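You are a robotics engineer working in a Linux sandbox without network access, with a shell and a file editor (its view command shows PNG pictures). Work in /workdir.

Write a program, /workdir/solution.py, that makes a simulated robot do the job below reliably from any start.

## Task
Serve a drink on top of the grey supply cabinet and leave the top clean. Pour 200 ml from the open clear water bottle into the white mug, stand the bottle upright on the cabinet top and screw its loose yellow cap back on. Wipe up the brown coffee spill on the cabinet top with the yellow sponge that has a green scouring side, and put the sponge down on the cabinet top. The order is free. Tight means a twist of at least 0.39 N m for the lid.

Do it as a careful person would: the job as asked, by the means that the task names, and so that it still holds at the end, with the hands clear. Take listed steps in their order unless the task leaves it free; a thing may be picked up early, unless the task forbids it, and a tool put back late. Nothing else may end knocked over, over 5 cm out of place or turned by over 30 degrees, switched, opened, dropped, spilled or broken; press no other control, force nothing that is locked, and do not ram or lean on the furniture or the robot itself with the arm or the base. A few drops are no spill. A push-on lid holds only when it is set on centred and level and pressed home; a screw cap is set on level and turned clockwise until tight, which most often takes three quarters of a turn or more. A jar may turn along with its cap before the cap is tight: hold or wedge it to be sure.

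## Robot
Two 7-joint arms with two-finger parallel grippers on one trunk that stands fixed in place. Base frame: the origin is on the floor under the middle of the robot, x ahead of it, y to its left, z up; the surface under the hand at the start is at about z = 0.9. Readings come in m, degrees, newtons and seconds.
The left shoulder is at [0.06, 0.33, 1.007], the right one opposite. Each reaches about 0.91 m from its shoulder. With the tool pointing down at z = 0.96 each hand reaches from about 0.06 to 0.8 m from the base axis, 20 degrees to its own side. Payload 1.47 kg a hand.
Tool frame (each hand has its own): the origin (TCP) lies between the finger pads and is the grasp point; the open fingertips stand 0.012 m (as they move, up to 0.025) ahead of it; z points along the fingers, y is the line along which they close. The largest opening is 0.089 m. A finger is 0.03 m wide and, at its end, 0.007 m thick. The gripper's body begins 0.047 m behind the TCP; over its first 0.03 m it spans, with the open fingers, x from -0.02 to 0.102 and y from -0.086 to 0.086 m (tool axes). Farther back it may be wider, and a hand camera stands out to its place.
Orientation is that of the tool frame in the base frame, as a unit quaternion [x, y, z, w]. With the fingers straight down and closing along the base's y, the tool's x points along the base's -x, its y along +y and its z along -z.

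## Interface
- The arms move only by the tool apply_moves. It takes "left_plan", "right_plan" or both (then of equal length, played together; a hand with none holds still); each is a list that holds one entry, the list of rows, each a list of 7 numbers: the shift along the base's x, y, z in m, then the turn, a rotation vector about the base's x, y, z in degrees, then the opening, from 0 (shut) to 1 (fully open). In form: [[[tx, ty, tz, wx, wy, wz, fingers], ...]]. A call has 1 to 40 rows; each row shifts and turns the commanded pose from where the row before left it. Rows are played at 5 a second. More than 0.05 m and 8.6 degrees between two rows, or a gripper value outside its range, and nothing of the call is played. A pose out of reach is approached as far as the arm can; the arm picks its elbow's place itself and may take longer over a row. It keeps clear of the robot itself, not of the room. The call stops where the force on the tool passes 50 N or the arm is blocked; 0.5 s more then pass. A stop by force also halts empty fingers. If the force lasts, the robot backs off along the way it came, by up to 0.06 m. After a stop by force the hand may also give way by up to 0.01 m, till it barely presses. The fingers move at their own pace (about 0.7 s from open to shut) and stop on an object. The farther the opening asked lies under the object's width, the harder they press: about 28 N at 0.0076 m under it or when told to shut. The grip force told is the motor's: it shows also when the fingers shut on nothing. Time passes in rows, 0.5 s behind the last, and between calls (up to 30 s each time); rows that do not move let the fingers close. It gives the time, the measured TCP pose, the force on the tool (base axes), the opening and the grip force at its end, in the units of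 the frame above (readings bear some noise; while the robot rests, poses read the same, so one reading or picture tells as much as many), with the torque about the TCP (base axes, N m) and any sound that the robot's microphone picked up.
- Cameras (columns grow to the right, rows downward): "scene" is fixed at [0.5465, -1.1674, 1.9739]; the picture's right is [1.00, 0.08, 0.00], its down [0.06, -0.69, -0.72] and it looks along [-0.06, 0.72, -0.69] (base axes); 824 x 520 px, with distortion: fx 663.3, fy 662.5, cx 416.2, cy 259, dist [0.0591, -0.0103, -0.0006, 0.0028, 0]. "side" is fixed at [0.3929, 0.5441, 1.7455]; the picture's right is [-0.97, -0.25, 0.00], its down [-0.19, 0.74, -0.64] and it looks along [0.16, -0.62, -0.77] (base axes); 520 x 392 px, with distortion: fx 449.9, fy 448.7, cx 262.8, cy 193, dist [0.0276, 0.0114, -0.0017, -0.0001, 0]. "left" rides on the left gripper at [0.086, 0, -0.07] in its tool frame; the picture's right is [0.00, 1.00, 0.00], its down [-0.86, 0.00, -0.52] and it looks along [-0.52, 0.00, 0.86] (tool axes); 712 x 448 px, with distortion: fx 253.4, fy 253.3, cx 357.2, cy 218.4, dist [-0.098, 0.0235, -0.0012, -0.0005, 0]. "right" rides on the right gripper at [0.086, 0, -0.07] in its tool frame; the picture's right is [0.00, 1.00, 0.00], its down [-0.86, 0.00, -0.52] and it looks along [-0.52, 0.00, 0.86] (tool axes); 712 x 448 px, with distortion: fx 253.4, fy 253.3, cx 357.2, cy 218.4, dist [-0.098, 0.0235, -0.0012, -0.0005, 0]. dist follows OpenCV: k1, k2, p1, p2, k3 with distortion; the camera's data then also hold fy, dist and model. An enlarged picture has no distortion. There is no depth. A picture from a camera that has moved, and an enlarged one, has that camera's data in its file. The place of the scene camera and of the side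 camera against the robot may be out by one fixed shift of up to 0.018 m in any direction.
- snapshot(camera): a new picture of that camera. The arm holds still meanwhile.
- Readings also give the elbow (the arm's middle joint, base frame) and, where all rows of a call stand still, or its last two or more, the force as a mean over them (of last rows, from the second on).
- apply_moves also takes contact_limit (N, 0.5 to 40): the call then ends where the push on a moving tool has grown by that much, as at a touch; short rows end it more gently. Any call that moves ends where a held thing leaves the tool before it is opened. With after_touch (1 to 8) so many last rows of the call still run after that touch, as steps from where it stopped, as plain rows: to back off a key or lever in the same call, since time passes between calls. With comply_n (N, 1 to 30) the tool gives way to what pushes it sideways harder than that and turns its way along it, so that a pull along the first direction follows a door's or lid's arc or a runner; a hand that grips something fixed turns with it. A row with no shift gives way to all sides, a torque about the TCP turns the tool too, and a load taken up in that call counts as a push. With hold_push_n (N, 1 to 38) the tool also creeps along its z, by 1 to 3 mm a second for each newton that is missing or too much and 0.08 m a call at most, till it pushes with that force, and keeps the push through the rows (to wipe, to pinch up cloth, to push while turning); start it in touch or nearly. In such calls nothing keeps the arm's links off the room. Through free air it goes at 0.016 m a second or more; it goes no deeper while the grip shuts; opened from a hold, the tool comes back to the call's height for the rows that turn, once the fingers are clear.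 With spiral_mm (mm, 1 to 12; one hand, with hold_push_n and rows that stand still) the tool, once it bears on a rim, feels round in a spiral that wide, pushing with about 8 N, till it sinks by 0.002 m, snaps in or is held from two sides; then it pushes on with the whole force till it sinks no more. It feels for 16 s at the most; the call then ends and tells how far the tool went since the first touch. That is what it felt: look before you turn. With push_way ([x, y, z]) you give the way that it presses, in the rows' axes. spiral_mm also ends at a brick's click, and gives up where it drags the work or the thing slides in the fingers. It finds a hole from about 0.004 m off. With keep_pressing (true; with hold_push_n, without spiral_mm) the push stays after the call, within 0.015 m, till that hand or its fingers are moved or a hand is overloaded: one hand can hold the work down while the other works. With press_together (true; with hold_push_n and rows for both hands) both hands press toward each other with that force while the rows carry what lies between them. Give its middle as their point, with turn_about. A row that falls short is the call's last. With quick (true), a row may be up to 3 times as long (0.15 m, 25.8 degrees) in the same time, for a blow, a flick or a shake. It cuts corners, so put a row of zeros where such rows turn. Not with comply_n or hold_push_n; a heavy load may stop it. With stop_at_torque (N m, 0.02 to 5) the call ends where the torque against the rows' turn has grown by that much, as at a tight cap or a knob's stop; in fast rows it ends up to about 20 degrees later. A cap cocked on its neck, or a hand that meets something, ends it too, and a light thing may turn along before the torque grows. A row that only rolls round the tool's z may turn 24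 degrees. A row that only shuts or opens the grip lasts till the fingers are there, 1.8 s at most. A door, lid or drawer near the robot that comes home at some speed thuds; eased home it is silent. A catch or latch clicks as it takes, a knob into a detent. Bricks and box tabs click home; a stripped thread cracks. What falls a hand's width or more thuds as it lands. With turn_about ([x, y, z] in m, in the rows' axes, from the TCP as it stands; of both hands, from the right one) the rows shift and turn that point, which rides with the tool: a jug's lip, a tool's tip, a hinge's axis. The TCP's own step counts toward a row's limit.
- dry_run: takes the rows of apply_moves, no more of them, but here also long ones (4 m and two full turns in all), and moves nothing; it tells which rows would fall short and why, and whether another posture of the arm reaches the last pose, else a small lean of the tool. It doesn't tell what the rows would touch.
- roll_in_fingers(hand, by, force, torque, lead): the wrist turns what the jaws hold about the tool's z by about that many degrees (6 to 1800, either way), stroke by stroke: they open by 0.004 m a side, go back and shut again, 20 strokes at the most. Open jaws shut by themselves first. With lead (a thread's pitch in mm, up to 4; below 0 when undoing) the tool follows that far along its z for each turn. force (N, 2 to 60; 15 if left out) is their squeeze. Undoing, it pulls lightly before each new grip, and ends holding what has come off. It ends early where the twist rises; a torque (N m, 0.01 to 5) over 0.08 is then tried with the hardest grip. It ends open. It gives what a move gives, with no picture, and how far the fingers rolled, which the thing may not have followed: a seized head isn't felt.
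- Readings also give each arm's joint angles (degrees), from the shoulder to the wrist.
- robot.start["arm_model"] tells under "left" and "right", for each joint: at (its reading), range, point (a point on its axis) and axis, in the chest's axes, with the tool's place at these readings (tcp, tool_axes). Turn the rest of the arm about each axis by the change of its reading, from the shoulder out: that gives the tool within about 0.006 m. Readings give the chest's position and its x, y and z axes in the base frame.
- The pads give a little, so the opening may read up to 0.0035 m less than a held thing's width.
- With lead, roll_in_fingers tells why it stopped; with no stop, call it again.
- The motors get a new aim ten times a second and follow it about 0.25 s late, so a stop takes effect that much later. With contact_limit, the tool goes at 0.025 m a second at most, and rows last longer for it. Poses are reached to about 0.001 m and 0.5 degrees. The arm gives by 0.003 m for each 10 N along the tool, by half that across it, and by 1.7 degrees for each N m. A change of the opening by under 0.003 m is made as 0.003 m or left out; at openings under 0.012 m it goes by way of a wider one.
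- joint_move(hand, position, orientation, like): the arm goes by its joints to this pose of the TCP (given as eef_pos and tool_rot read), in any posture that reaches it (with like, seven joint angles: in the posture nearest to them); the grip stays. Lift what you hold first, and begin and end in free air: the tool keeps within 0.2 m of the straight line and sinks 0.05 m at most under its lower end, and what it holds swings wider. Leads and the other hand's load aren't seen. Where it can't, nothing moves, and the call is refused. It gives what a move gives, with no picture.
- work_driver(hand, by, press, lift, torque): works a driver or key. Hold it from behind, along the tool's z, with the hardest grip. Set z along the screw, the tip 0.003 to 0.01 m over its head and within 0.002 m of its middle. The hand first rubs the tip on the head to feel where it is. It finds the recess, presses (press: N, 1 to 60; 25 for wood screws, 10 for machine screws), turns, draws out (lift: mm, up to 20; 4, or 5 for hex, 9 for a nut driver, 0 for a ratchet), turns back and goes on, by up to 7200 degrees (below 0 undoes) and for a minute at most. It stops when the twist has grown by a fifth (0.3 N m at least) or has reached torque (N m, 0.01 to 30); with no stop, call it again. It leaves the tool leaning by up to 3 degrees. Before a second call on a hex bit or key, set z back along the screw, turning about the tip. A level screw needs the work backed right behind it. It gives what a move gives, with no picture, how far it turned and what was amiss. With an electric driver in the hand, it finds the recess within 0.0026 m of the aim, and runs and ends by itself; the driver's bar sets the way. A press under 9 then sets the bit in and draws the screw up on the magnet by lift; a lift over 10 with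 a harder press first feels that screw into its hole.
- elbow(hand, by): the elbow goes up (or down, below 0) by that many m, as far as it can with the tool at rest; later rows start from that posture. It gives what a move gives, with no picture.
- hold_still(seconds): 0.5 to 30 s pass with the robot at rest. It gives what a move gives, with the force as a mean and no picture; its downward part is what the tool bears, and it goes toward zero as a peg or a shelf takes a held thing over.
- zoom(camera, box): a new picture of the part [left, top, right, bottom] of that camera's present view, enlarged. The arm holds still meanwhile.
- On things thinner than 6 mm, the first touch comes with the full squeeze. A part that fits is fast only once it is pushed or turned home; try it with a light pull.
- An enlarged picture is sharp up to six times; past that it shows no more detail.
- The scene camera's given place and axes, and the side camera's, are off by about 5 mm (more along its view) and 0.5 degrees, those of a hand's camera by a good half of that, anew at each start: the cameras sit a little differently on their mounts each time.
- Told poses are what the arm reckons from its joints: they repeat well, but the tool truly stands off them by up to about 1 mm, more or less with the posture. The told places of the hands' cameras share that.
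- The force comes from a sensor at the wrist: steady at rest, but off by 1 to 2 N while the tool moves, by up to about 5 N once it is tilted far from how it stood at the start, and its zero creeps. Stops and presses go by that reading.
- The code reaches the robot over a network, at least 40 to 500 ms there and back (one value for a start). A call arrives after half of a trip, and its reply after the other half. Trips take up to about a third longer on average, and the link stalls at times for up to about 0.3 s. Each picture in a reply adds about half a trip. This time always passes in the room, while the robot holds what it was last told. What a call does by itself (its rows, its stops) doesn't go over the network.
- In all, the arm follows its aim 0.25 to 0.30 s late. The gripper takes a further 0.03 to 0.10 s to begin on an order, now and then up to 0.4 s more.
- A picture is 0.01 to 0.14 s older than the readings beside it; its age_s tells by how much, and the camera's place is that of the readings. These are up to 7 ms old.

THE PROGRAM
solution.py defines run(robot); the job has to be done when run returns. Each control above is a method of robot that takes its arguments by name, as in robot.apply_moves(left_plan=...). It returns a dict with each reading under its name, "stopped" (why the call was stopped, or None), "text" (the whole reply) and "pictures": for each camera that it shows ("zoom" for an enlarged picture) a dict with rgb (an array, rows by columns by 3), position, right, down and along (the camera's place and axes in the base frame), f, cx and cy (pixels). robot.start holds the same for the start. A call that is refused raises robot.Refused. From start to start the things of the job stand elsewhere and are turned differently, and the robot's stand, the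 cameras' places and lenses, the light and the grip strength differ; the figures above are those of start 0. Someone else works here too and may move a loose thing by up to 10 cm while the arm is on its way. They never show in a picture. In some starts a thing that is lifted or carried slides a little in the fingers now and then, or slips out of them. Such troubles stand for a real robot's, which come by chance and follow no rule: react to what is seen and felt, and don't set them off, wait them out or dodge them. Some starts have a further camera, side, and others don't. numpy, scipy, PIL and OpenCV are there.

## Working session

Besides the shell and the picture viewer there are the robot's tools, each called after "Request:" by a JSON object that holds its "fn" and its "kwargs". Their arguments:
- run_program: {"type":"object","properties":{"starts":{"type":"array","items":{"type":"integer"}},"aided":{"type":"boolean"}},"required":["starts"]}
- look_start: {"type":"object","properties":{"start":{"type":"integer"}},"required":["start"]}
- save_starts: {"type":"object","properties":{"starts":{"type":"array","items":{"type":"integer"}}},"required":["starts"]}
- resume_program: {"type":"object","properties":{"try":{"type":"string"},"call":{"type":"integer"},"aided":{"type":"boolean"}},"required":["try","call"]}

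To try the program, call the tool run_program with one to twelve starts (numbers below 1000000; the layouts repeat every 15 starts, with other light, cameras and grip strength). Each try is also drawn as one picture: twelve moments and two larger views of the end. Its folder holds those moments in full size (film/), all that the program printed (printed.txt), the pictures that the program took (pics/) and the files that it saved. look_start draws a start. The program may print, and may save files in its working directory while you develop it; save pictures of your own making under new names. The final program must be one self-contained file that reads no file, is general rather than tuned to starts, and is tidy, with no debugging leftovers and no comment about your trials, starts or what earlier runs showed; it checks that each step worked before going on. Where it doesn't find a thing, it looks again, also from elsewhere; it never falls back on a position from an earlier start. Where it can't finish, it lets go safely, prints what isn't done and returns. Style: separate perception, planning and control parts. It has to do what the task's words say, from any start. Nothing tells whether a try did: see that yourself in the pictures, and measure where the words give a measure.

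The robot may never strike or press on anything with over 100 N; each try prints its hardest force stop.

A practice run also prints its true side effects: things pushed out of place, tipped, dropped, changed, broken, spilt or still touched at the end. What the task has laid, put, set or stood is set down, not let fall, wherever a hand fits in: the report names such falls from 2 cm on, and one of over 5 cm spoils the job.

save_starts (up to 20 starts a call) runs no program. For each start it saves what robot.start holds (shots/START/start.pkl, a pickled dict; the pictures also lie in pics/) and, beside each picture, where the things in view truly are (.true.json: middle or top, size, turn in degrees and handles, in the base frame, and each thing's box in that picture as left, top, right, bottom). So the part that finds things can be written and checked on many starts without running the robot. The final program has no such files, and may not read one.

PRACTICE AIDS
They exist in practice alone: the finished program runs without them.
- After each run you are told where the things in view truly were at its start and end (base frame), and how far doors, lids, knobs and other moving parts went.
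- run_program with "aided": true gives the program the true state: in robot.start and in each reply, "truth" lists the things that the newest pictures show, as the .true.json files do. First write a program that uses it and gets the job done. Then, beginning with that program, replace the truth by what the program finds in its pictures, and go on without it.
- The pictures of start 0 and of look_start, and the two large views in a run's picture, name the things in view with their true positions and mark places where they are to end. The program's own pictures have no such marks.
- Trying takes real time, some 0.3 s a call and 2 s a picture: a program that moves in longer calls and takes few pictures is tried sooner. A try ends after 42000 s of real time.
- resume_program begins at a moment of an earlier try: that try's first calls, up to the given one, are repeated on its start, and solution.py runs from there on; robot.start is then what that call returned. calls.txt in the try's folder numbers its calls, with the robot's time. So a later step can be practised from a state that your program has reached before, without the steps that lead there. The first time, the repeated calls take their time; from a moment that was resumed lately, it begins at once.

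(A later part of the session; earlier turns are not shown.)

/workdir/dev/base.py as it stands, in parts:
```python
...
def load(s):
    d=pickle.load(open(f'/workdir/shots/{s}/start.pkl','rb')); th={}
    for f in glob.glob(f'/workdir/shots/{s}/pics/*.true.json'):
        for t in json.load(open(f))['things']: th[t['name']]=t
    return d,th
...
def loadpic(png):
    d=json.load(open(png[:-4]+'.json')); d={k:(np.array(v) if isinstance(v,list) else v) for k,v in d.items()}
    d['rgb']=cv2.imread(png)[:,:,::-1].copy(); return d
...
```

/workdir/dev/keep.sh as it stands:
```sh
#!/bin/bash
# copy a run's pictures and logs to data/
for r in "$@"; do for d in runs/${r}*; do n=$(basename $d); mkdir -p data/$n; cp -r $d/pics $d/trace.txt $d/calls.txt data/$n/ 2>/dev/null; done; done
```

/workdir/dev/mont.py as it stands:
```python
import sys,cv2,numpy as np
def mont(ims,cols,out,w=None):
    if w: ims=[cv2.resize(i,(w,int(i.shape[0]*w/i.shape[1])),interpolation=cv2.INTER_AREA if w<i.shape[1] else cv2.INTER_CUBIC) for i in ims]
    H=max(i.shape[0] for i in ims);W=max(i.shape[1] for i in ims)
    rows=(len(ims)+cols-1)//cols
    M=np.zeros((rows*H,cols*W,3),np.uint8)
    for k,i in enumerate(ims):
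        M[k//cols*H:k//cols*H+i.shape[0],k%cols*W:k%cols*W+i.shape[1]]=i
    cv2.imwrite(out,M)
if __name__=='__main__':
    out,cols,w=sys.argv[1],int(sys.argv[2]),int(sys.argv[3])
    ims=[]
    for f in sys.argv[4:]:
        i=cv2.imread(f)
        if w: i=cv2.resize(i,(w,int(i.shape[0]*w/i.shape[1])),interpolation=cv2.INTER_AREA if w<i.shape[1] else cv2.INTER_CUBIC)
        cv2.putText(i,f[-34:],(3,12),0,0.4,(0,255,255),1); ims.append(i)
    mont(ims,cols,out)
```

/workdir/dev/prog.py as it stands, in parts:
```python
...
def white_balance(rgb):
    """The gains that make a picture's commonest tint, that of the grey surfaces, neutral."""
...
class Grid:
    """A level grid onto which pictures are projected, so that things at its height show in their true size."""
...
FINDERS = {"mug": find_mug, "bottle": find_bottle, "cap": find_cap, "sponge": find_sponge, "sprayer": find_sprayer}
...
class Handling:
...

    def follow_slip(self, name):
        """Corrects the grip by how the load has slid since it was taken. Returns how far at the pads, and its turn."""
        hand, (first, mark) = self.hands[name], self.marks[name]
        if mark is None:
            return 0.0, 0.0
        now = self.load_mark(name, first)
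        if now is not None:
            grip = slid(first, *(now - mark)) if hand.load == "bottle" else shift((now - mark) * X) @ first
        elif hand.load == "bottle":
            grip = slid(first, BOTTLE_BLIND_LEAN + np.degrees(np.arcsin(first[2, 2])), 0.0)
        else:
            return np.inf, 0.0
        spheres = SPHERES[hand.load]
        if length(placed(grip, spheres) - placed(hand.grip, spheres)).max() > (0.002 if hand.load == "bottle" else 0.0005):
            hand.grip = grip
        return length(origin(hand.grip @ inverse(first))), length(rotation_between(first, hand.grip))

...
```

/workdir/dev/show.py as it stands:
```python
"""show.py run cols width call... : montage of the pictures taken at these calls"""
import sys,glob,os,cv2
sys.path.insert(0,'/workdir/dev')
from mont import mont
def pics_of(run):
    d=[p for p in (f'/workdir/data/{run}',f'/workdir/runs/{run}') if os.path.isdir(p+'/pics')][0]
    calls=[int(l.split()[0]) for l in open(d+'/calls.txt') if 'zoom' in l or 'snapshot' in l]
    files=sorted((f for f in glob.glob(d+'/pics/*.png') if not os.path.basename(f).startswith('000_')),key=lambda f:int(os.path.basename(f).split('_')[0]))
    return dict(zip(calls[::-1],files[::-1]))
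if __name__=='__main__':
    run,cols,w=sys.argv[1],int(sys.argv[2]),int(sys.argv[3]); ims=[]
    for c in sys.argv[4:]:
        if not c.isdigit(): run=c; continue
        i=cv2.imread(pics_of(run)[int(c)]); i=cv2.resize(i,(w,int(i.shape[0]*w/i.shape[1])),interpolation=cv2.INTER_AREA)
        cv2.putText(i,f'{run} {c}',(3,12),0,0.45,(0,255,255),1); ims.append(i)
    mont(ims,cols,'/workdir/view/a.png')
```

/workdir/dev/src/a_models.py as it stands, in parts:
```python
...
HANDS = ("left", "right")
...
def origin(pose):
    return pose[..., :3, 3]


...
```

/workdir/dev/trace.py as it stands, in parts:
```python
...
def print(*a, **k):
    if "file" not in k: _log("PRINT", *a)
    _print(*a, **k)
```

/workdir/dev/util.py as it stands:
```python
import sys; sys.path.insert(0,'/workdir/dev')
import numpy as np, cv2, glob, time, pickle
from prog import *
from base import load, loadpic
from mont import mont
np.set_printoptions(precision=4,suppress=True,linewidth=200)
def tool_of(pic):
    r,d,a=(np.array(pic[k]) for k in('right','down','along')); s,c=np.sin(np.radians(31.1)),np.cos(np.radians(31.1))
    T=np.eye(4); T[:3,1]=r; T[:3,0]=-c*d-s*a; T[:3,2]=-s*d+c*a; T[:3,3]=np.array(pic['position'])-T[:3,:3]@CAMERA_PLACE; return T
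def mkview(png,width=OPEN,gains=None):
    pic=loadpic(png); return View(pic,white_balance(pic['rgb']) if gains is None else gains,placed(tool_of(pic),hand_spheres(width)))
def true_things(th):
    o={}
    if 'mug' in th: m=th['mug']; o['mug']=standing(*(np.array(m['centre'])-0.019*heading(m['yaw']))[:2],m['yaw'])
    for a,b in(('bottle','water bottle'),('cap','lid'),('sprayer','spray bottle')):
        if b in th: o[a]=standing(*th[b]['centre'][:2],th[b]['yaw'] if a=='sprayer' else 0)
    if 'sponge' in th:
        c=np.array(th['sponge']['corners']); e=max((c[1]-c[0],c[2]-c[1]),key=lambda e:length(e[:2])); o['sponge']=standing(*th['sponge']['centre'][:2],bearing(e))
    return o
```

Request:
{"fn": "run_program", "kwargs": {"starts": [2,3,8,6,9,11,12,13,14], "aided": true}}

```text
start 2: the program ran to its end; ended at 352 s after 250 calls; force stops 0; side effects: none; picture: runs/026_start2/film.png
truly, at the start (base frame, m): water bottle middle [0.691, -0.049, 1.006], turned 106.0 degrees; mug middle [0.576, -0.058, 0.947], turned 93.0 degrees; supply cabinet top top [0.523, -0.18, 0.9], turned -90.0 degrees; sponge middle [0.388, 0.1, 0.916]; spray bottle trigger middle [0.62, 0.147, 1.125], turned to -0.0 degrees (shut 0.0, open 20.0); lid middle [0.43, -0.12, 0.906], turned 90.0 degrees; spray bottle middle [0.62, 0.11, 1.035], turned -90.0 degrees; dust cloth middle [0.519, -0.349, 0.903], its own corners [[0.675, -0.507, 0.903], [0.677, -0.205, 0.903], [0.373, -0.197, 0.904], [0.371, -0.499, 0.904]], 100% lying open
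truly, at the end (base frame, m): water bottle middle [0.35, -0.004, 1.006], turned 120.0 degrees; mug middle [0.576, -0.058, 0.947], turned 93.0 degrees; supply cabinet top top [0.523, -0.18, 0.9], turned -90.0 degrees; sponge middle [0.386, 0.106, 0.916]; lid middle [0.35, -0.004, 1.11], turned 89.0 degrees; spray bottle trigger middle [0.62, 0.147, 1.125], turned to -0.0 degrees (shut 0.0, open 20.0); dust cloth middle [0.519, -0.349, 0.903], its own corners [[0.675, -0.507, 0.903], [0.677, -0.205, 0.903], [0.373, -0.197, 0.904], [0.371, -0.499, 0.904]], 100% lying open
truly, parts that move: spray bottle trigger turns from 0 (shut) to 20 (open) degrees: -0 at the start, -0 to -0 on the way, -0 at the end
pour: level 198 weighed 185 total 367->339 53s grip 15.4
checked 198
roll (219.0, 0.5655)
gap [1.7 1.6 1.7]
The job is done.

start 3: the program ran to its end; ended at 595 s after 361 calls; force stops 0; side effects: none; picture: runs/026_start3/film.png
truly, at the start (base frame, m): water bottle middle [0.559, -0.098, 1.006], turned -87.0 degrees; mug middle [0.711, -0.028, 0.947], turned 79.0 degrees; supply cabinet top top [0.573, -0.18, 0.9], turned -90.0 degrees; sponge middle [0.449, 0.095, 0.916]; spray bottle trigger middle [0.67, 0.147, 1.125], turned to -0.0 degrees (shut 0.0, open 20.0); lid middle [0.48, -0.12, 0.906], turned 90.0 degrees
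truly, at the end (base frame, m): water bottle middle [0.398, -0.003, 1.006], turned -89.0 degrees; mug middle [0.711, -0.028, 0.947], turned 79.0 degrees; supply cabinet top top [0.573, -0.18, 0.9], turned -90.0 degrees; sponge middle [0.435, 0.106, 0.916]; lid middle [0.398, -0.003, 1.11], turned -31.0 degrees; spray bottle trigger middle [0.67, 0.147, 1.125], turned to -0.0 degrees (shut 0.0, open 20.0)
truly, parts that move: spray bottle trigger turns from 0 (shut) to 20 (open) degrees: -0 at the start, -0 to -0 on the way, -0 at the end
Trouble in wiping up the spill: the sprayer is not where it was.
pour: level 199 weighed 215 total 347->276 72s grip 13.9
checked 200
Trouble in screwing the cap on: the bottle is not where it was.
roll (273.0, 0.5655)
gap [1.8 1.7 1.7]
The job is done.

start 8: the program ran to its end; ended at 451 s after 237 calls; force stops 0; side effects: none; picture: runs/026_start8/film.png
truly, at the start (base frame, m): water bottle middle [0.333, -0.136, 1.006], turned -175.0 degrees; mug middle [0.68, -0.098, 0.947], turned -85.0 degrees; supply cabinet top top [0.523, -0.23, 0.9], turned -90.0 degrees; sponge middle [0.394, 0.064, 0.916]; spray bottle trigger middle [0.62, 0.097, 1.125], turned to -0.0 degrees (shut 0.0, open 20.0); spray bottle middle [0.62, 0.06, 1.035], turned -90.0 degrees; lid middle [0.43, -0.17, 0.906], turned 90.0 degrees
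truly, at the end (base frame, m): water bottle middle [0.349, -0.065, 1.006], turned -165.0 degrees; mug middle [0.68, -0.098, 0.947], turned -85.0 degrees; supply cabinet top top [0.523, -0.23, 0.9], turned -90.0 degrees; sponge middle [0.401, 0.062, 0.916]; lid middle [0.349, -0.065, 1.11], turned -154.0 degrees; spray bottle trigger middle [0.62, 0.097, 1.125], turned to -0.0 degrees (shut 0.0, open 20.0); dust cloth middle [0.519, -0.399, 0.903], its own corners [[0.675, -0.557, 0.903], [0.677, -0.255, 0.903], [0.373, -0.247, 0.904], [0.371, -0.549, 0.904]], 100% lying open
truly, parts that move: spray bottle trigger turns from 0 (shut) to 20 (open) degrees: -0 at the start, -0 to -0 on the way, -0 at the end
pour: level 203 weighed 198 total 380->357 61s grip 17.4
checked 204
roll (220.0, 0.5655)
gap [2.  1.9 2.1]
The job is done.

start 6: the program ran to its end; ended at 328 s after 279 calls; force stops 0; side effects: none; picture: runs/026_start6/film.png
truly, at the start (base frame, m): water bottle middle [0.513, -0.129, 1.006], turned 38.0 degrees; mug middle [0.682, -0.044, 0.947], turned -95.0 degrees; supply cabinet top top [0.523, -0.18, 0.9], turned -90.0 degrees; sponge middle [0.4, 0.11, 0.916]; spray bottle trigger middle [0.62, 0.147, 1.125], turned to -0.0 degrees (shut 0.0, open 20.0); spray bottle middle [0.62, 0.11, 1.035], turned -90.0 degrees; lid middle [0.43, -0.12, 0.906], turned 90.0 degrees
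truly, at the end (base frame, m): water bottle middle [0.351, 0.0, 1.006], turned 45.0 degrees; mug middle [0.682, -0.044, 0.947], turned -95.0 degrees; supply cabinet top top [0.523, -0.18, 0.9], turned -90.0 degrees; sponge middle [0.383, 0.107, 0.916]; lid middle [0.351, 0.0, 1.11], turned 61.0 degrees; spray bottle trigger middle [0.62, 0.147, 1.125], turned to -0.0 degrees (shut 0.0, open 20.0); dust cloth middle [0.519, -0.349, 0.903], its own corners [[0.674, -0.508, 0.903], [0.677, -0.205, 0.903], [0.373, -0.197, 0.904], [0.371, -0.499, 0.904]], 100% lying open
truly, parts that move: spray bottle trigger turns from 0 (shut) to 20 (open) degrees: -0 at the start, -0 to -0 on the way, -0 at the end
pour: level 199 weighed 215 total 387->309 74s grip 17.5
checked 200
roll (218.0, 0.5655)
gap [1.9 1.7 1.9]
The job is done.

start 9: the program ran to its end; ended at 332 s after 249 calls; force stops 0; side effects: none; picture: runs/026_start9/film.png
truly, at the start (base frame, m): water bottle middle [0.634, -0.135, 1.006], turned -112.0 degrees; mug middle [0.58, 0.038, 0.947], turned 90.0 degrees; supply cabinet top top [0.573, -0.18, 0.9], turned -90.0 degrees; sponge middle [0.45, 0.11, 0.916]; spray bottle trigger middle [0.67, 0.147, 1.125], turned to -0.0 degrees (shut 0.0, open 20.0); spray bottle middle [0.67, 0.11, 1.035], turned -90.0 degrees; lid middle [0.48, -0.12, 0.906], turned 90.0 degrees
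truly, at the end (base frame, m): water bottle middle [0.396, -0.003, 1.006], turned -112.0 degrees; mug middle [0.58, 0.038, 0.947], turned 90.0 degrees; supply cabinet top top [0.573, -0.18, 0.9], turned -90.0 degrees; sponge middle [0.445, 0.11, 0.916]; lid middle [0.396, -0.003, 1.11], turned 54.0 degrees; spray bottle trigger middle [0.67, 0.147, 1.125], turned to -0.0 degrees (shut 0.0, open 20.0)
truly, parts that move: spray bottle trigger turns from 0 (shut) to 20 (open) degrees: -0 at the start, -0 to -0 on the way, -0 at the end
pour: level 204 weighed 201 total 308->325 48s grip 13.2
checked 204
roll (235.0, 0.5655)
gap [1.9 1.9 2.1]
The job is done.

start 11: the program ran to its end; ended at 557 s after 405 calls; force stops 0; side effects: water bottle is still touched; picture: runs/026_start11/film.png
truly, at the start (base frame, m): water bottle middle [0.503, -0.09, 1.006], turned 70.0 degrees; mug middle [0.6, 0.035, 0.947], turned 161.0 degrees; supply cabinet top top [0.523, -0.13, 0.9], turned -90.0 degrees; sponge middle [0.4, 0.16, 0.916]; spray bottle trigger middle [0.62, 0.197, 1.125], turned to -0.0 degrees (shut 0.0, open 20.0); lid middle [0.43, -0.07, 0.906], turned 90.0 degrees; spray bottle middle [0.62, 0.16, 1.035], turned -90.0 degrees; dust cloth middle [0.519, -0.299, 0.903], its own corners [[0.675, -0.457, 0.903], [0.677, -0.155, 0.903], [0.373, -0.147, 0.904], [0.371, -0.449, 0.904]], 100% lying open
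truly, at the end (base frame, m): water bottle middle [0.609, -0.001, 1.139], turned 52.0 degrees; mug middle [0.6, 0.034, 0.947], turned 161.0 degrees; supply cabinet top top [0.523, -0.13, 0.9], turned -90.0 degrees; sponge middle [0.384, 0.156, 0.916]; spray bottle trigger middle [0.62, 0.197, 1.125], turned to -0.0 degrees (shut 0.0, open 20.0); spray bottle middle [0.62, 0.16, 1.035], turned -90.0 degrees; lid middle [0.43, -0.07, 0.906], turned 90.0 degrees; dust cloth middle [0.519, -0.299, 0.903], its own corners [[0.675, -0.457, 0.903], [0.677, -0.155, 0.903], [0.373, -0.147, 0.904], [0.371, -0.449, 0.904]], 100% lying open
truly, parts that move: spray bottle trigger turns from 0 (shut) to 20 (open) degrees: -0 at the start, -0 to -0 on the way, -0 at the end
7 11s grip 15.8
Trouble in pouring 200 ml: the mug is not where it was.
pour: level 20 weighed 35 total 382->382 22s grip 14.8
Trouble in pouring 200 ml: the bottle has slid too far in the fingers.
pour: level 202 weighed 240 total 440->390 61s grip 16.5
Trouble in pouring 200 ml: the right hand has no way to a place for the bottle.
Trouble in freeing the right hand: the right hand has no way to a place for the bottle.
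Trouble in pouring 200 ml: the right hand has no way to where it should go.
Trouble in freeing the right hand: the right hand has no way to a place for the bottle.
Trouble in pouring 200 ml: the right hand has no way to where it should go.
Trouble in freeing the right hand: the right hand has no way to a place for the bottle.
Trouble in pouring 200 ml: the right hand has no way to where it should go.
Trouble in freeing the right hand: the right hand has no way to a place for the bottle.
Trouble in pouring 200 ml: the right hand has no way to where it should go.
Trouble in freeing the right hand: the right hand has no way to a place for the bottle.
Trouble in pouring 200 ml: the right hand has no way to where it should go.
Trouble in freeing the right hand: the right hand has no way to a place for the bottle.
Trouble in screwing the cap on: could not find the bottle.
Trouble in freeing the right hand: the right hand has no way to a place for the bottle.
Trouble in screwing the cap on: could not find the bottle.
Trouble in freeing the right hand: the right hand has no way to a place for the bottle.
Trouble in screwing the cap on: could not find the bottle.
Trouble in freeing the right hand: the right hand has no way to a place for the bottle.
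Trouble in screwing the cap on: could not find the bottle.
Trouble in freeing the right hand: the right hand has no way to a place for the bottle.
Trouble in screwing the cap on: could not find the bottle.
Trouble in freeing the right hand: the right hand has no way to a place for the bottle.
Trouble in screwing the cap on: could not find the bottle.
Trouble in freeing the right hand: the right hand has no way to a place for the bottle.
Trouble in screwing the cap on: could not find the bottle.
Trouble in freeing the right hand: the right hand has no way to a place for the bottle.
Trouble in screwing the cap on: could not find the bottle.
Trouble in freeing the right hand: the right hand has no way to a place for the bottle.
Not done: the rest of the job (the right hand has no way to where it should go).

start 12: the program ran to its end; ended at 378 s after 218 calls; force stops 1, the hardest at 50 N; side effects: none; picture: runs/026_start12/film.png
truly, at the start (base frame, m): water bottle middle [0.345, -0.142, 1.006], turned -7.0 degrees; mug middle [0.53, 0.038, 0.947], turned 90.0 degrees; supply cabinet top top [0.523, -0.18, 0.9], turned -90.0 degrees; sponge middle [0.393, 0.111, 0.916]; spray bottle trigger middle [0.62, 0.147, 1.125], turned to -0.0 degrees (shut 0.0, open 20.0); spray bottle middle [0.62, 0.11, 1.035], turned -90.0 degrees; lid middle [0.43, -0.12, 0.906], turned 90.0 degrees
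truly, at the end (base frame, m): water bottle middle [0.347, -0.023, 1.006], turned -7.0 degrees; mug middle [0.53, 0.038, 0.947], turned 90.0 degrees; supply cabinet top top [0.523, -0.18, 0.9], turned -90.0 degrees; sponge middle [0.383, 0.105, 0.916]; lid middle [0.347, -0.023, 1.11], turned 54.0 degrees; spray bottle trigger middle [0.62, 0.147, 1.125], turned to -0.0 degrees (shut 0.0, open 20.0); dust cloth middle [0.519, -0.349, 0.903], its own corners [[0.675, -0.507, 0.903], [0.677, -0.205, 0.903], [0.373, -0.197, 0.904], [0.371, -0.499, 0.904]], 100% lying open
truly, parts that move: spray bottle trigger turns from 0 (shut) to 20 (open) degrees: -0 at the start, -0 to -0 on the way, -0 at the end
pour: level 199 weighed 223 total 300->285 57s grip 14.4
checked 199
roll (219.0, 0.5655)
gap [2.  1.8 1.9]
The job is done.

start 13: the program ran to its end; ended at 1339 s after 817 calls; force stops 0; side effects: none; picture: runs/026_start13/film.png
truly, at the start (base frame, m): water bottle middle [0.556, -0.106, 1.006], turned -115.0 degrees; mug middle [0.53, 0.038, 0.947], turned 90.0 degrees; supply cabinet top top [0.523, -0.18, 0.9], turned -90.0 degrees; sponge middle [0.412, 0.122, 0.916]; spray bottle trigger middle [0.62, 0.147, 1.125], turned to -0.0 degrees (shut 0.0, open 20.0); lid middle [0.43, -0.12, 0.906], turned 90.0 degrees; spray bottle middle [0.62, 0.11, 1.035], turned -90.0 degrees; dust cloth middle [0.519, -0.349, 0.903], its own corners [[0.674, -0.508, 0.903], [0.677, -0.205, 0.903], [0.373, -0.197, 0.904], [0.371, -0.499, 0.904]], 100% lying open
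truly, at the end (base frame, m): water bottle middle [0.338, 0.0, 1.006], turned -111.0 degrees; mug middle [0.53, 0.038, 0.947], turned 90.0 degrees; supply cabinet top top [0.523, -0.18, 0.9], turned -90.0 degrees; sponge middle [0.397, 0.109, 0.916]; lid middle [0.338, 0.0, 1.11], turned 35.0 degrees; spray bottle trigger middle [0.62, 0.147, 1.125], turned to -0.0 degrees (shut 0.0, open 20.0); dust cloth middle [0.519, -0.349, 0.903], its own corners [[0.674, -0.508, 0.903], [0.677, -0.205, 0.903], [0.373, -0.197, 0.904], [0.371, -0.499, 0.904]], 100% lying open
truly, parts that move: spray bottle trigger turns from 0 (shut) to 20 (open) degrees: -0 at the start, -0 to -0 on the way, -0 at the end
pour: level 198 weighed 254 total 366->277 281s grip 15.5
checked 199
roll (219.0, 0.5655)
gap None
Trouble in screwing the cap on: the cap is not tight on the neck.
roll (1.0, 0.5655)
gap None
Trouble in screwing the cap on: the cap is not tight on the neck.
Trouble in screwing the cap on: the bottle is not where it was.
roll (10.0, 0.5655)
gap None
Trouble in screwing the cap on: the cap is not tight on the neck.
roll (1.0, 0.5655)
gap None
Trouble in screwing the cap on: the cap is not tight on the neck.
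roll (1.0, 0.5655)
gap None
Trouble in screwing the cap on: the cap is not tight on the neck.
roll (1.0, 0.5655)
gap None
Trouble in screwing the cap on: the cap is not tight on the neck.
roll (1.0, 0.5655)
gap None
Trouble in screwing the cap on: the cap is not tight on the neck.
Not done: screwing the cap on.

start 14: the program ran to its end; ended at 871 s after 509 calls; force stops 0; side effects: none; picture: runs/026_start14/film.png
truly, at the start (base frame, m): water bottle middle [0.355, -0.086, 1.006], turned 91.0 degrees; mug middle [0.53, 0.038, 0.947], turned 90.0 degrees; supply cabinet top top [0.523, -0.18, 0.9], turned -90.0 degrees; sponge middle [0.4, 0.11, 0.916]; spray bottle trigger middle [0.62, 0.147, 1.125], turned to -0.0 degrees (shut 0.0, open 20.0); spray bottle middle [0.62, 0.11, 1.035], turned -90.0 degrees; lid middle [0.43, -0.12, 0.906], turned 90.0 degrees
truly, at the end (base frame, m): water bottle middle [0.346, -0.006, 1.006], turned 114.0 degrees; mug middle [0.53, 0.038, 0.947], turned 90.0 degrees; supply cabinet top top [0.523, -0.18, 0.9], turned -90.0 degrees; sponge middle [0.368, 0.108, 0.916]; lid middle [0.346, -0.006, 1.11], turned -36.0 degrees; spray bottle trigger middle [0.62, 0.147, 1.125], turned to -0.0 degrees (shut 0.0, open 20.0); dust cloth middle [0.519, -0.349, 0.903], its own corners [[0.675, -0.507, 0.903], [0.677, -0.205, 0.903], [0.373, -0.197, 0.904], [0.371, -0.499, 0.904]], 100% lying open
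truly, parts that move: spray bottle trigger turns from 0 (shut) to 20 (open) degrees: -0 at the start, -0 to -0 on the way, -0 at the end
Trouble in wiping up the spill: the bottle is not where it was.
Trouble in pouring 200 ml: the bottle is not where it was.
pour: level 47 weighed 33 total 384->384 26s grip 12.6
Trouble in pouring 200 ml: the bottle has slid too far in the fingers.
pour: level 202 weighed 228 total 382->364 58s grip 14.5
checked 202
Trouble in screwing the cap on: the bottle is not where it was.
roll (260.0, 0.5655)
gap [1.9 1.9 2. ]
The job is done.
```

```bash
cd /workdir; dev/keep.sh 026; ls data/026_start2/pics data/026_start14/pics | wc -l; df -h . | tail -1; grep -B3 -A1 "50 N\|passed" data/026_start12/trace.txt | cut -c1-260 | head; cat > dev/alarms.py <<'E'
from util import *
from show import pics_of
import re
N={'lid':'cap','water bottle':'bottle','spray bottle':'sprayer','mug':'mug','sponge':'sponge'}
for run in sys.argv[1:]:
    P=pics_of(run); d=f'/workdir/data/{run}'; tr={}; known={}
    G={n:white_balance(loadpic(f'{d}/pics/000_{n}.png')['rgb']) for n in HANDS}
    for l in open(d+'/trace.txt'):
        m=re.search(r'TRUTH (.*?) \[(.*?)\]',l)
        if m: tr[N[m[1]]]=np.array(m[2].split(),float)[:2]
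        if '< survey' in l: known.update({a:np.array(b.split(),float)[:2].round(3) for a,b in re.findall(r'(\w+):\[(.*?)\]',l)})
        m=re.match(r'\[(\d+) \S+ ! (make_sure_nothing_moved|read_level|calibrate_over_neck) the (\w+) is not where',l)
        if m:
            c=int(m[1]); t=m[3]; print(run,c,m[2][:6],t,'true',tr.get(t),'survey',known.get(t),end=' ')
            if m[2][0]=='m':
                vs=[mkview(P[c-1],gains=G['left']),mkview(P[c],gains=G['right'])]; g=Grid((.29,-.6),(.8,.25))
                f=lambda v:(lambda p:None if p is None else origin(p)[:2].round(3))(FINDERS[t](v,g))
                print('both',f(vs),'L',vs[0].place.round(2),f(vs[:1]),'R',vs[1].place.round(2),f(vs[1:]),end='')
            print()
E
cd dev; python alarms.py 026_start3 026_start11 026_start13 026_start14
```

```text
515
/dev/vda        252G  4.5G   77G   6% /
[204 320s]      l [ 0.3466 -0.0168  1.1404] [  7  -5  40  93   4  91 -63] w0.0312/28 [-0.2  0.1  0.9] stopped in row 4 (left hand): the force on the tool changed by as much as was asked; the commanded pose now lies on the row's line, as far along as the tool g
[204 320s] < lower -0.0001
[205 325s] TRUTH lid [ 0.347 -0.016  1.114] 1
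[205 325s]      l [ 0.347  -0.0143  1.135 ] [  7  -6  40  95   4  90 -64] w0.0312/29 [ 0.1 -1.2 -2. ] stopped in row 5 (right hand): the force on the tool passed its limit at 50 N (the readings are from after the stop); the commanded pose is now the measured o
[206 327s]      l [ 0.3468 -0.0143  1.136 ] [  7  -6  40  94   4  90 -64] w0.0404/0 [0.  0.  0.8]  
026_start3 29 make_s sprayer true [0.67 0.11] survey [0.65 0.1 ] both [0.683 0.138] L [0.21 0.34 1.35] [0.683 0.138] R [ 0.49 -0.25  1.1 ] None
026_start3 264 make_s bottle true [ 0.399 -0.001] survey [0.394 0.004] both [ 0.394 -0.03 ] L [ 0.38 -0.08  1.26] None R [ 0.38 -0.17  1.1 ] [ 0.394 -0.03 ]
026_start11 78 read_l mug true [0.6   0.035] survey [0.619 0.031] 
026_start13 553 make_s bottle true [0.345 0.006] survey [0.339 0.003] both [ 0.342 -0.016] L [ 0.32 -0.08  1.26] None R [ 0.36 -0.16  1.1 ] [ 0.342 -0.016]
026_start14 14 make_s bottle true [ 0.355 -0.086] survey [ 0.353 -0.096] both [ 0.35  -0.121] L [0.21 0.34 1.35] None R [ 0.32 -0.26  1.1 ] [ 0.35  -0.121]
026_start14 117 make_s bottle true [ 0.351 -0.158] survey [ 0.35  -0.157] both [ 0.341 -0.188] L [0.22 0.34 1.35] None R [ 0.29 -0.32  1.1 ] [ 0.341 -0.188]
026_start14 405 make_s bottle true [ 0.346 -0.003] survey [ 0.346 -0.008] both [ 0.348 -0.03 ] L [ 0.32 -0.08  1.26] None R [ 0.35 -0.17  1.1 ] [ 0.348 -0.03 ]
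```

```bash
cd /workdir && f(){ sed -E 's/\[ *-?[0-9]+( +-?[0-9]+){6}\]//' | cut -c1-$1; }; echo "--12"; grep -E "^\[(1[6-9][0-9]|20[0-9]) " data/026_start12/trace.txt | grep -E "TRUTH (wat|lid)|< sight|< rim|r .*w0.05|< follow" | f 100; echo "--13"; grep -E "tilt|< read_level|< follow" data/026_start13/trace.txt | cut -c1-70 | sed 's/follow_slip/fs/;s/read_level/L/;s/served/s/;s/total/T/;s/ flow.*//;s/tilt [0-9.]*->//;s/^\[[0-9]* /[/' | uniq -f1 | awk '/fs/{if($4==p)next;p=$4}1' | sed -n 1,110p | tr '\n' ';' | cut -c1-2600; echo; echo "--11"; grep -n -m1 -B32 "no way to a place" data/026_start11/trace.txt | grep -v -E "TRUTH|weigh" | cut -c1-330 | awk '/dry_run/{n++; if(n>3)next}1' | tail -12; grep -B1 "gap None" data/026_start13/trace.txt | head -2 | cut -c1-100
```

```text
--12
[166 260s] < sight_from_above [ 0.3464 -0.0199  0.9   ]
[171 268s] < sight_from_above [ 0.3454 -0.0155  0.9   ]
[178 275s] < sight_from_above [ 0.4287 -0.1205  0.9   ]
[183 286s] TRUTH lid [ 0.43  -0.12   0.947] 0
[185 289s] TRUTH lid [ 0.379 -0.038  1.189] 0
[186 291s] TRUTH lid [0.289 0.106 1.201] 1
[187 293s] TRUTH lid [ 0.347 -0.019  1.165] 0
[192 298s] < sight_from_side [ 0.3469 -0.0177  0.9   ]
[195 306s] < sight_from_side [ 0.3471 -0.0177  0.9   ]
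[197 311s]      r [ 0.3467 -0.0181  1.0141]  w0.0595/7 [ 0.9 -0.7  0.5]  
[198 313s]      r [ 0.3467 -0.0181  1.0141]  w0.0576/17 [ 0.8 -0.3  0.1]  
[200 313s] < follow_slip 0.0000,0.0000
[201 313s] < sight_from_above [ 0.3458 -0.0168  0.9   ]
[201 313s] < rim_pose [ 0.3459 -0.0167  1.1405]
[202 317s] TRUTH lid [ 0.346 -0.017  1.128] 0
[203 318s] TRUTH lid [ 0.346 -0.018  1.125] 0
[204 320s] TRUTH lid [ 0.347 -0.018  1.12 ] 1
[205 325s] TRUTH lid [ 0.347 -0.016  1.114] 1
[207 354s] TRUTH lid [ 0.348 -0.018  1.111] 2
--13
[64s] < fs 0.0000,0.0000;[140s] < fs 0.0064,3.0188;[145s] 69.7 s 0.0 T 366;[149s] 76.8 s 0.0 T 366;[153s] 79.8 s 0.0 T 366;[155s] 82.8 s 1.4 T 366;[159s] 84.4 s 26.2 T 366;[162s] 85.7 s 56.2 T 366;[166s] 87.0 s 86.0 T 366;[169s] 88.3 s 116.5 T 366;[172s] 89.4 s 147.0 T 366;[175s] < L 75.9714;[175s] 91.8 s 68.5 T 231;[179s] < L 107.4230;[179s] 91.8 s 99.9 T 240;[182s] < L 138.4085;[182s] 91.8 s 130.9 T 259;[185s] < L 150.1525;[185s] 91.8 s 142.7 T 259;[187s] < L 149.1712;[187s] < fs 0.0063,1.9564;[187s] 91.8 s 141.7 T 249;[190s] < L 159.9912;[190s] 91.8 s 152.5 T 257;[193s] < L 170.8685;[193s] 91.8 s 163.4 T 266;[196s] < L 177.8204;[196s] 91.8 s 170.3 T 271;[199s] < L 185.7940;[199s] 91.8 s 178.3 T 278;[202s] < L 187.7922;[202s] 91.8 s 180.3 T 277;[205s] < L 189.7922;[205s] 91.8 s 182.3 T 277;[208s] < L 191.7942;[208s] 91.8 s 184.3 T 277;[211s] < L 192.7960;[211s] 91.8 s 185.3 T 277;[213s] < L 193.7982;[213s] 91.8 s 186.3 T 277;[216s] < L 194.8008;[216s] 91.8 s 187.3 T 277;[219s] < L 196.8076;[219s] 91.8 s 189.3 T 279;[222s] < L 197.8117;[222s] 91.8 s 190.3 T 279;[225s] < L 198.8163;[225s] 91.8 s 191.3 T 279;[228s] < L 198.8163;[228s] 91.8 s 191.3 T 278;[231s] < L 199.8214;[231s] 91.8 s 192.3 T 279;[234s] < L 200.8269;[234s] 91.8 s 193.3 T 280;[237s] < L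 200.8269;[237s] 91.8 s 193.3 T 279;[240s] < L 201.8329;[240s] 91.8 s 194.3 T 280;[243s] < L 194.8008;[243s] 91.8 s 187.3 T 270;[246s] < L 202.8394;[246s] 91.8 s 195.3 T 281;[249s] < L 202.8394;[249s] 91.8 s 195.3 T 280;[252s] < L 194.8008;[252s] 91.8 s 187.3 T 269;[255s] < L 194.8008;[255s] 91.8 s 187.3 T 269;[258s] < L 195.8040;[258s] 91.8 s 188.3 T 270;[261s] < L 194.8008;[261s] 91.8 s 187.3 T 269;[264s] < L 195.8040;[264s] 91.8 s 188.3 T 270;[267s] < L 194.8008;[267s] 91.8 s 187.3 T 269;[270s] < L 197.8117;[270s] 91.8 s 190.3 T 273;[273s] < L 195.8040;[273s] 84.2 s 188.3 T 270;[285s] < L 194.8008;[285s] 90.4 s 194.8 T 276;[289s] 91.8 s 194.8 T 276;[291s] < L 203.8464;[291s] 91.8 s 196.3 T 278;[294s] < L 195.8040;[294s] 91.8 s 188.3 T 268;[297s] < L 203.8464;[297s] 91.8 s 196.3 T 278;[300s] < L 203.8464;[300s] 91.8 s 196.3 T 278;[302s] < L 196.8076;[302s] 91.8 s 189.3 T 269;[305s] < L 196.8076;[305s] 91.8 s 189.3 T 269;[308s] < L 196.8076;[308s] 91.8 s 189.3 T 269;[311s] < L 196.8076;[311s] 91.8 s 189.3 T 269;[314s] < L 204.8539;[314s] 91.8 s 197.4 T 279;[317s] < L 196.8076;[317s] 91.8 s 189.3 T 269;[320s] < L 204.8539;[320s] 91.8 s 197.4 T 279;[322s] < L 196.8076;[322s] 91.8 s 189.3 T 269;[326s] < L 196.8076;[326s] 91.8 s 189.3 T 269;[328s] < L 196.8076;

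--11
467-[254 361s] > read_level left 141.3885 241.3885
468-[255 361s] < read_level 201.8329
469-[255 361s] tilt 79.4->0.0 served 201.8 total 390 flow 0.0
471-[256 367s]      r [ 0.6085 -0.0004  1.1459] [130 -72 -80 120  11  -1 -80] w0.0568/17 [ 1.2 -0.7 -2.3]  
475-[257 369s] > start_on left _ where it should go
476-[259 373s]      l [0.3009 0.3402 1.2794] [  35  -31  -18   88  -10  122 -166] w0.0885/0 [-0.1 -0.2 -0.2]  
477-[259 373s] < start_on [0.3  0.34 1.28]{}
478-[259 373s] > set_down right _
479-[259 373s] > follow_slip right
480-[260 373s] < follow_slip 0.0000,0.0000
481-[260 373s] > start_on right _ a place for the bottle
482:[260 373s] ! start_on the right hand has no way to a place for the bottle
[461 688s]      l [0.3455 0.0087 1.1756] [ 21  -7  24  89   3  97 -92] w0.0531/0 [-0.3 -0.5 -0.2]  
[462 688s] PRINT gap None
```

```bash
cd /workdir && for r in 025_start4 025_start7 026_start2 026_start3 026_start6 026_start8 026_start9 026_start11 026_start12 026_start13 026_start14; do echo -n "$r: "; grep -E "< weigh|> let_go right" -A1 data/$r/trace.txt | grep -E "< weigh|  r .*w0.08" | head -9 | sed -E 's/^\[[0-9]+ ([0-9]+)s\] < weigh (-?[0-9]+).*/\1s:\2/; s/^\[[0-9]+ ([0-9]+)s\].* (-?[0-9.]+) *\] *$/\1s:rel(\2N)/' | tr '\n' ' '; echo; done; grep -m1 -n "mug" shots/13/pics/000_scene.true.json | cut -c1-10; python - <<'E'
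import json,glob
for s in range(20):
    for f in glob.glob(f'/workdir/shots/{s}/pics/*scene.true.json'):
        d=json.load(open(f)); d=d if isinstance(d,list) else d.get('things',d)
        print(s,[t.get('size') for t in d if t['name'] in('mug',)],end=' ')
E
python dev/show.py 026_start13 3 476 462 $(grep -m1 -B1 "< read_level 199" data/026_start13/trace.txt | tail -1 | sed -E 's/^\[([0-9]+).*/\1/') 026_start12 201
```

```text
025_start4: 20s:118 34s:rel(-1.3N) 130s:116 137s:534 150s:522 201s:326 220s:rel(-1.1N) 299s:135 353s:rel(-1.2N) 
025_start7: 94s:152 103s:519 124s:469 183s:292 205s:rel(-1.9N) 296s:59 353s:rel(-0.8N) 
026_start2: 84s:-104 91s:282 111s:285 163s:100 185s:rel(0.5N) 235s:-33 244s:147 252s:rel(0.2N) 302s:-21 
026_start3: 80s:34 88s:342 101s:rel(-0.2N) 209s:15 218s:382 232s:345 303s:130 324s:rel(0.2N) 521s:23 
026_start6: 82s:-12 90s:394 102s:339 176s:124 193s:rel(0.3N) 277s:13 
026_start8: 36s:19 46s:426 58s:rel(-0.6N) 183s:27 192s:427 204s:425 266s:227 288s:rel(0.1N) 382s:-10 
026_start9: 100s:-113 108s:215 125s:274 173s:73 277s:-77 
026_start11: 101s:37 109s:464 123s:441 134s:435 154s:rel(-0.1N) 184s:50 193s:452 206s:445 227s:410 
026_start12: 109s:-1 118s:319 132s:307 189s:84 208s:rel(0.8N) 310s:-17 
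026_start13: 121s:-311 130s:74 145s:88 426s:-165 635s:-282 690s:rel(2.5N) 762s:-260 791s:rel(2.3N) 913s:-205 
026_start14: 48s:-79 56s:323 69s:rel(0.8N) 287s:-92 297s:310 313s:310 339s:278 402s:-62 411s:292 
1:{"time_s
0 [[0.116, 0.078, 0.095]] 1 [[0.116, 0.078, 0.095]] 2 [[0.116, 0.078, 0.095]] 3 [[0.116, 0.078, 0.095]] 4 [[0.116, 0.078, 0.095]] 5 [[0.116, 0.078, 0.095]] 6 [[0.116, 0.078, 0.095]] 7 [[0.116, 0.078, 0.095]] 8 [[0.116, 0.078, 0.095]] 9 [[0.116, 0.078, 0.095]] 10 [[0.116, 0.078, 0.095]] 11 [[0.116, 0.078, 0.095]] 12 [[0.116, 0.078, 0.095]] 13 [[0.116, 0.078, 0.095]] 14 [[0.116, 0.078, 0.095]] 15 [[0.116, 0.078, 0.095]] 16 [[0.116, 0.078, 0.095]] 17 [[0.116, 0.078, 0.095]] 18 [[0.116, 0.078, 0.095]] 19 [[0.116, 0.078, 0.095]] 
```

View /workdir/view/a.png

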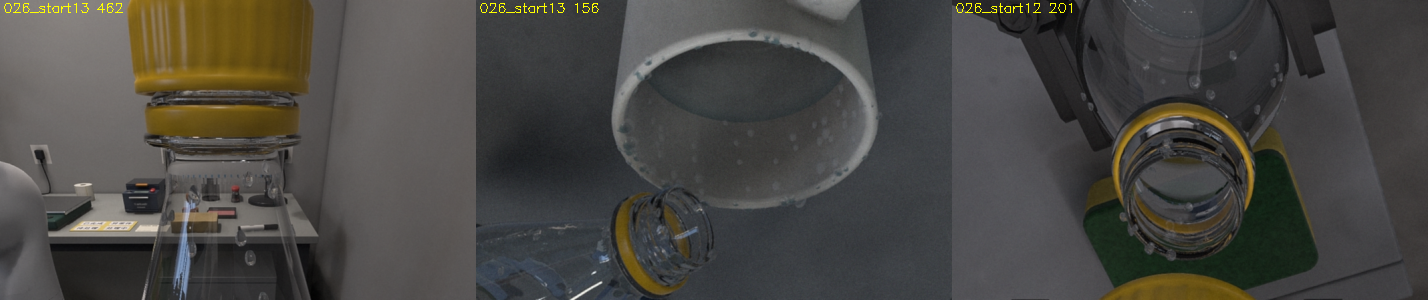

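```bash
cd /workdir && for d in data/02[156]_*; do echo -n "$(basename $d | sed s/_start/:/) "; grep -A14 "< rim_pose" $d/trace.txt | head -15 | grep -E "< rim_pose|< lower|  l \[" | sed -E 's/.*< rim_pose \[ *(\S+) +(\S+).*/aim \1 \2/; s/.*< lower/low/; s/.*  l \[ *(\S+) +(\S+) +([0-9.]+).*/(\1 \2 \3)/' | sed -n '1p;4,6p' | tr '\n' ' '; echo; done; grep -E "^\[(20[0-9]|21[0-9]|25[0-9]) .*  r \[" data/026_start11/trace.txt | cut -c1-85 | sed -n '1,8p;$p'; grep "< start_on.*azim" data/026_start11/trace.txt; grep "< survey" data/026_start11/trace.txt | sed -n 5p; python -c "
import pickle;m=pickle.load(open('shots/11/start.pkl','rb'))['arm_model']['right'];print(m['range'])"
```

```text
021:0 aim 0.4486 0.0209 (0.449 0.0207 1.1342) low -0.0063 (0.4496 0.02 1.1318) 
021:2 aim 0.3641 -0.1238 (0.3643 -0.1237 1.1342) low -0.0063 (0.3645 -0.1238 1.1302) 
025:10 aim 0.352 -0.0417 (0.3516 -0.0417 1.1324) low -0.0081 (0.3516 -0.0417 1.1324) 
025:2 aim 0.4572 0.016 (0.4575 0.0165 1.1333) low -0.0072 (0.4575 0.0165 1.1333) 
025:3 aim 0.4009 0.0008 (0.4007 0.0007 1.1399) low -0.0006 (0.4019 -0.0005 1.1337) 
025:4 aim 0.3966 0.002 (0.397 0.0028 1.1328) low -0.0077 (0.3967 0.0017 1.1331) 
025:7 aim 0.427 0.0224 (0.4269 0.0227 1.134) low -0.0065 (0.4269 0.0227 1.134) 
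025:8 
026:11 
026:12 aim 0.3459 -0.0167 (0.3466 -0.0168 1.1404) low -0.0001 (0.347 -0.0143 1.135) 
026:13 aim 0.3434 0.0049 (0.3433 0.0044 1.1392) low -0.0013 (0.3453 0.0085 1.1328) 
026:14 aim 0.3449 -0.0029 (0.3453 -0.0026 1.1346) low -0.0059 (0.3452 -0.0035 1.1349) 
026:2 aim 0.3505 -0.0026 (0.3505 -0.0019 1.1346) low -0.0059 (0.3506 -0.002 1.1346) 
026:3 aim 0.398 -0.0003 (0.3981 -0.0008 1.141) low 0.0005 (0.3996 0.0016 1.1347) 
026:6 aim 0.3505 -0.0006 (0.3504 -0.0003 1.1348) low -0.0057 (0.3504 -0.0003 1.1348) 
026:8 aim 0.3484 -0.0644 (0.3484 -0.0648 1.1409) low 0.0004 (0.3504 -0.0635 1.1347) 
026:9 aim 0.3964 -0.0024 (0.3971 -0.0035 1.1406) low 0.0001 (0.398 -0.0011 1.1349) 
[200 300s]      r [ 0.6092 -0.0012  1.1456] [ 132  -20 -106  112  100   43 -129] w0.0
[207 312s]      r [ 0.5826 -0.0764  1.0236] [ 143  -12 -120  109   17   47  -59] w0.0
[210 316s]      r [ 0.5799 -0.0821  1.0103] [ 151  -16 -124  103    1   55  -46] w0.0
[211 318s]      r [ 0.5788 -0.0818  1.0101] [ 154  -17 -126  100   -3   58  -43] w0.0
[214 321s]      r [ 0.58   -0.084   1.0129] [ 156  -19 -127   97   -7   62  -41] w0.0
[217 324s]      r [ 0.5795 -0.0836  1.0148] [ 157  -21 -125   94  -12   66  -37] w0.0
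[250 350s]      r [ 0.5784 -0.0832  1.0218] [ 161  -28 -122   84  -23   79  -30] w0.0
[253 352s]      r [ 0.5795 -0.0839  1.0128] [ 151  -24 -117   94  -16   66  -34] w0.0
[256 367s]      r [ 0.6085 -0.0004  1.1459] [130 -72 -80 120  11  -1 -80] w0.0568/17 
[70 115s] < start_on [0.5874 0.0049 1.1496]{azimuth:40, spin:25, lift:0.0000}
[124 198s] < start_on [ 0.5974 -0.0144  1.1488]{azimuth:60, spin:0, lift:0.0000}
[200 300s] < start_on [ 0.6046 -0.0138  1.1483]{azimuth:70, spin:0, lift:0.0000}
[182 270s] < survey {mug:[0.6185 0.0245 0.9   ], bottle:[0.4985 0.004  0.9   ], cap:[ 0.4316 -0.0705  0.9   ], sponge:[0.384 0.155 0.9  ], sprayer:[0.6026 0.151  0.9   ]}
[[-175.0, 175.0], [-116.0, 118.0], [-175.0, 175.0], [-3.0, 181.0], [-175.0, 175.0], [-95.0, 178.0], [-175.0, 175.0]]
```

```bash
cd /workdir; ls; ls dev dev/src data; wc -l dev/src/*; cat dev/ed.py; cat dev/build.py
```

```text
data
dev
keep
pics
runs
shots
solution.py
start0
view
data:
008
009
010
011
015
016
021_start0
021_start2
022_start2
023_start2
024_start1
024_start3
024_start5
025_start10
025_start2
025_start3
025_start4
025_start7
025_start8
026_start11
026_start12
026_start13
026_start14
026_start2
026_start3
026_start6
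026_start8
026_start9
arm.pkl
survey

dev:
__pycache__
alarms.py
base.py
build.py
e1.py
e2.py
e3.py
e4.py
ed.py
exp_cal.py
keep.sh
mont.py
prog.py
show.py
src
summ.py
t10.py
t11.py
t12.py
t13.py
t14.py
t2.py
t3.py
t4.py
t5.py
t6.py
t7.py
t8.py
t9.py
t_level0.py
t_perc.py
t_plan.py
trace.py
util.py

dev/src:
a_models.py
b_perception.py
c_planning.py
d_control.py
e_job.py
  356 dev/src/a_models.py
  451 dev/src/b_perception.py
  250 dev/src/c_planning.py
  425 dev/src/d_control.py
  232 dev/src/e_job.py
 1714 total
def edit(p,*pairs):
    p=p if p.startswith('/') else '/workdir/dev/src/'+p; s=open(p).read()
    for a,b in pairs:
        if isinstance(a,tuple):
            i=s.index(a[0]); j=s.index(a[1],i+1) if a[1] else len(s); s=s[:i]+b+s[j:]
        else:
            assert s.count(a)==1,(s.count(a),a); s=s.replace(a,b)
    open(p,'w').write(s)
import glob,sys
src=''.join(open(f).read() for f in sorted(glob.glob('/workdir/dev/src/*.py'))).rstrip()+'\n'
open('/workdir/dev/prog.py','w').write(src)
if len(sys.argv)>1:
    extra=''.join('\n\n'+open(f).read() for f in sys.argv[1:] if f!='final')
    open('/workdir/solution.py','w').write(src+extra)
print(len(src.splitlines()),'lines')
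```

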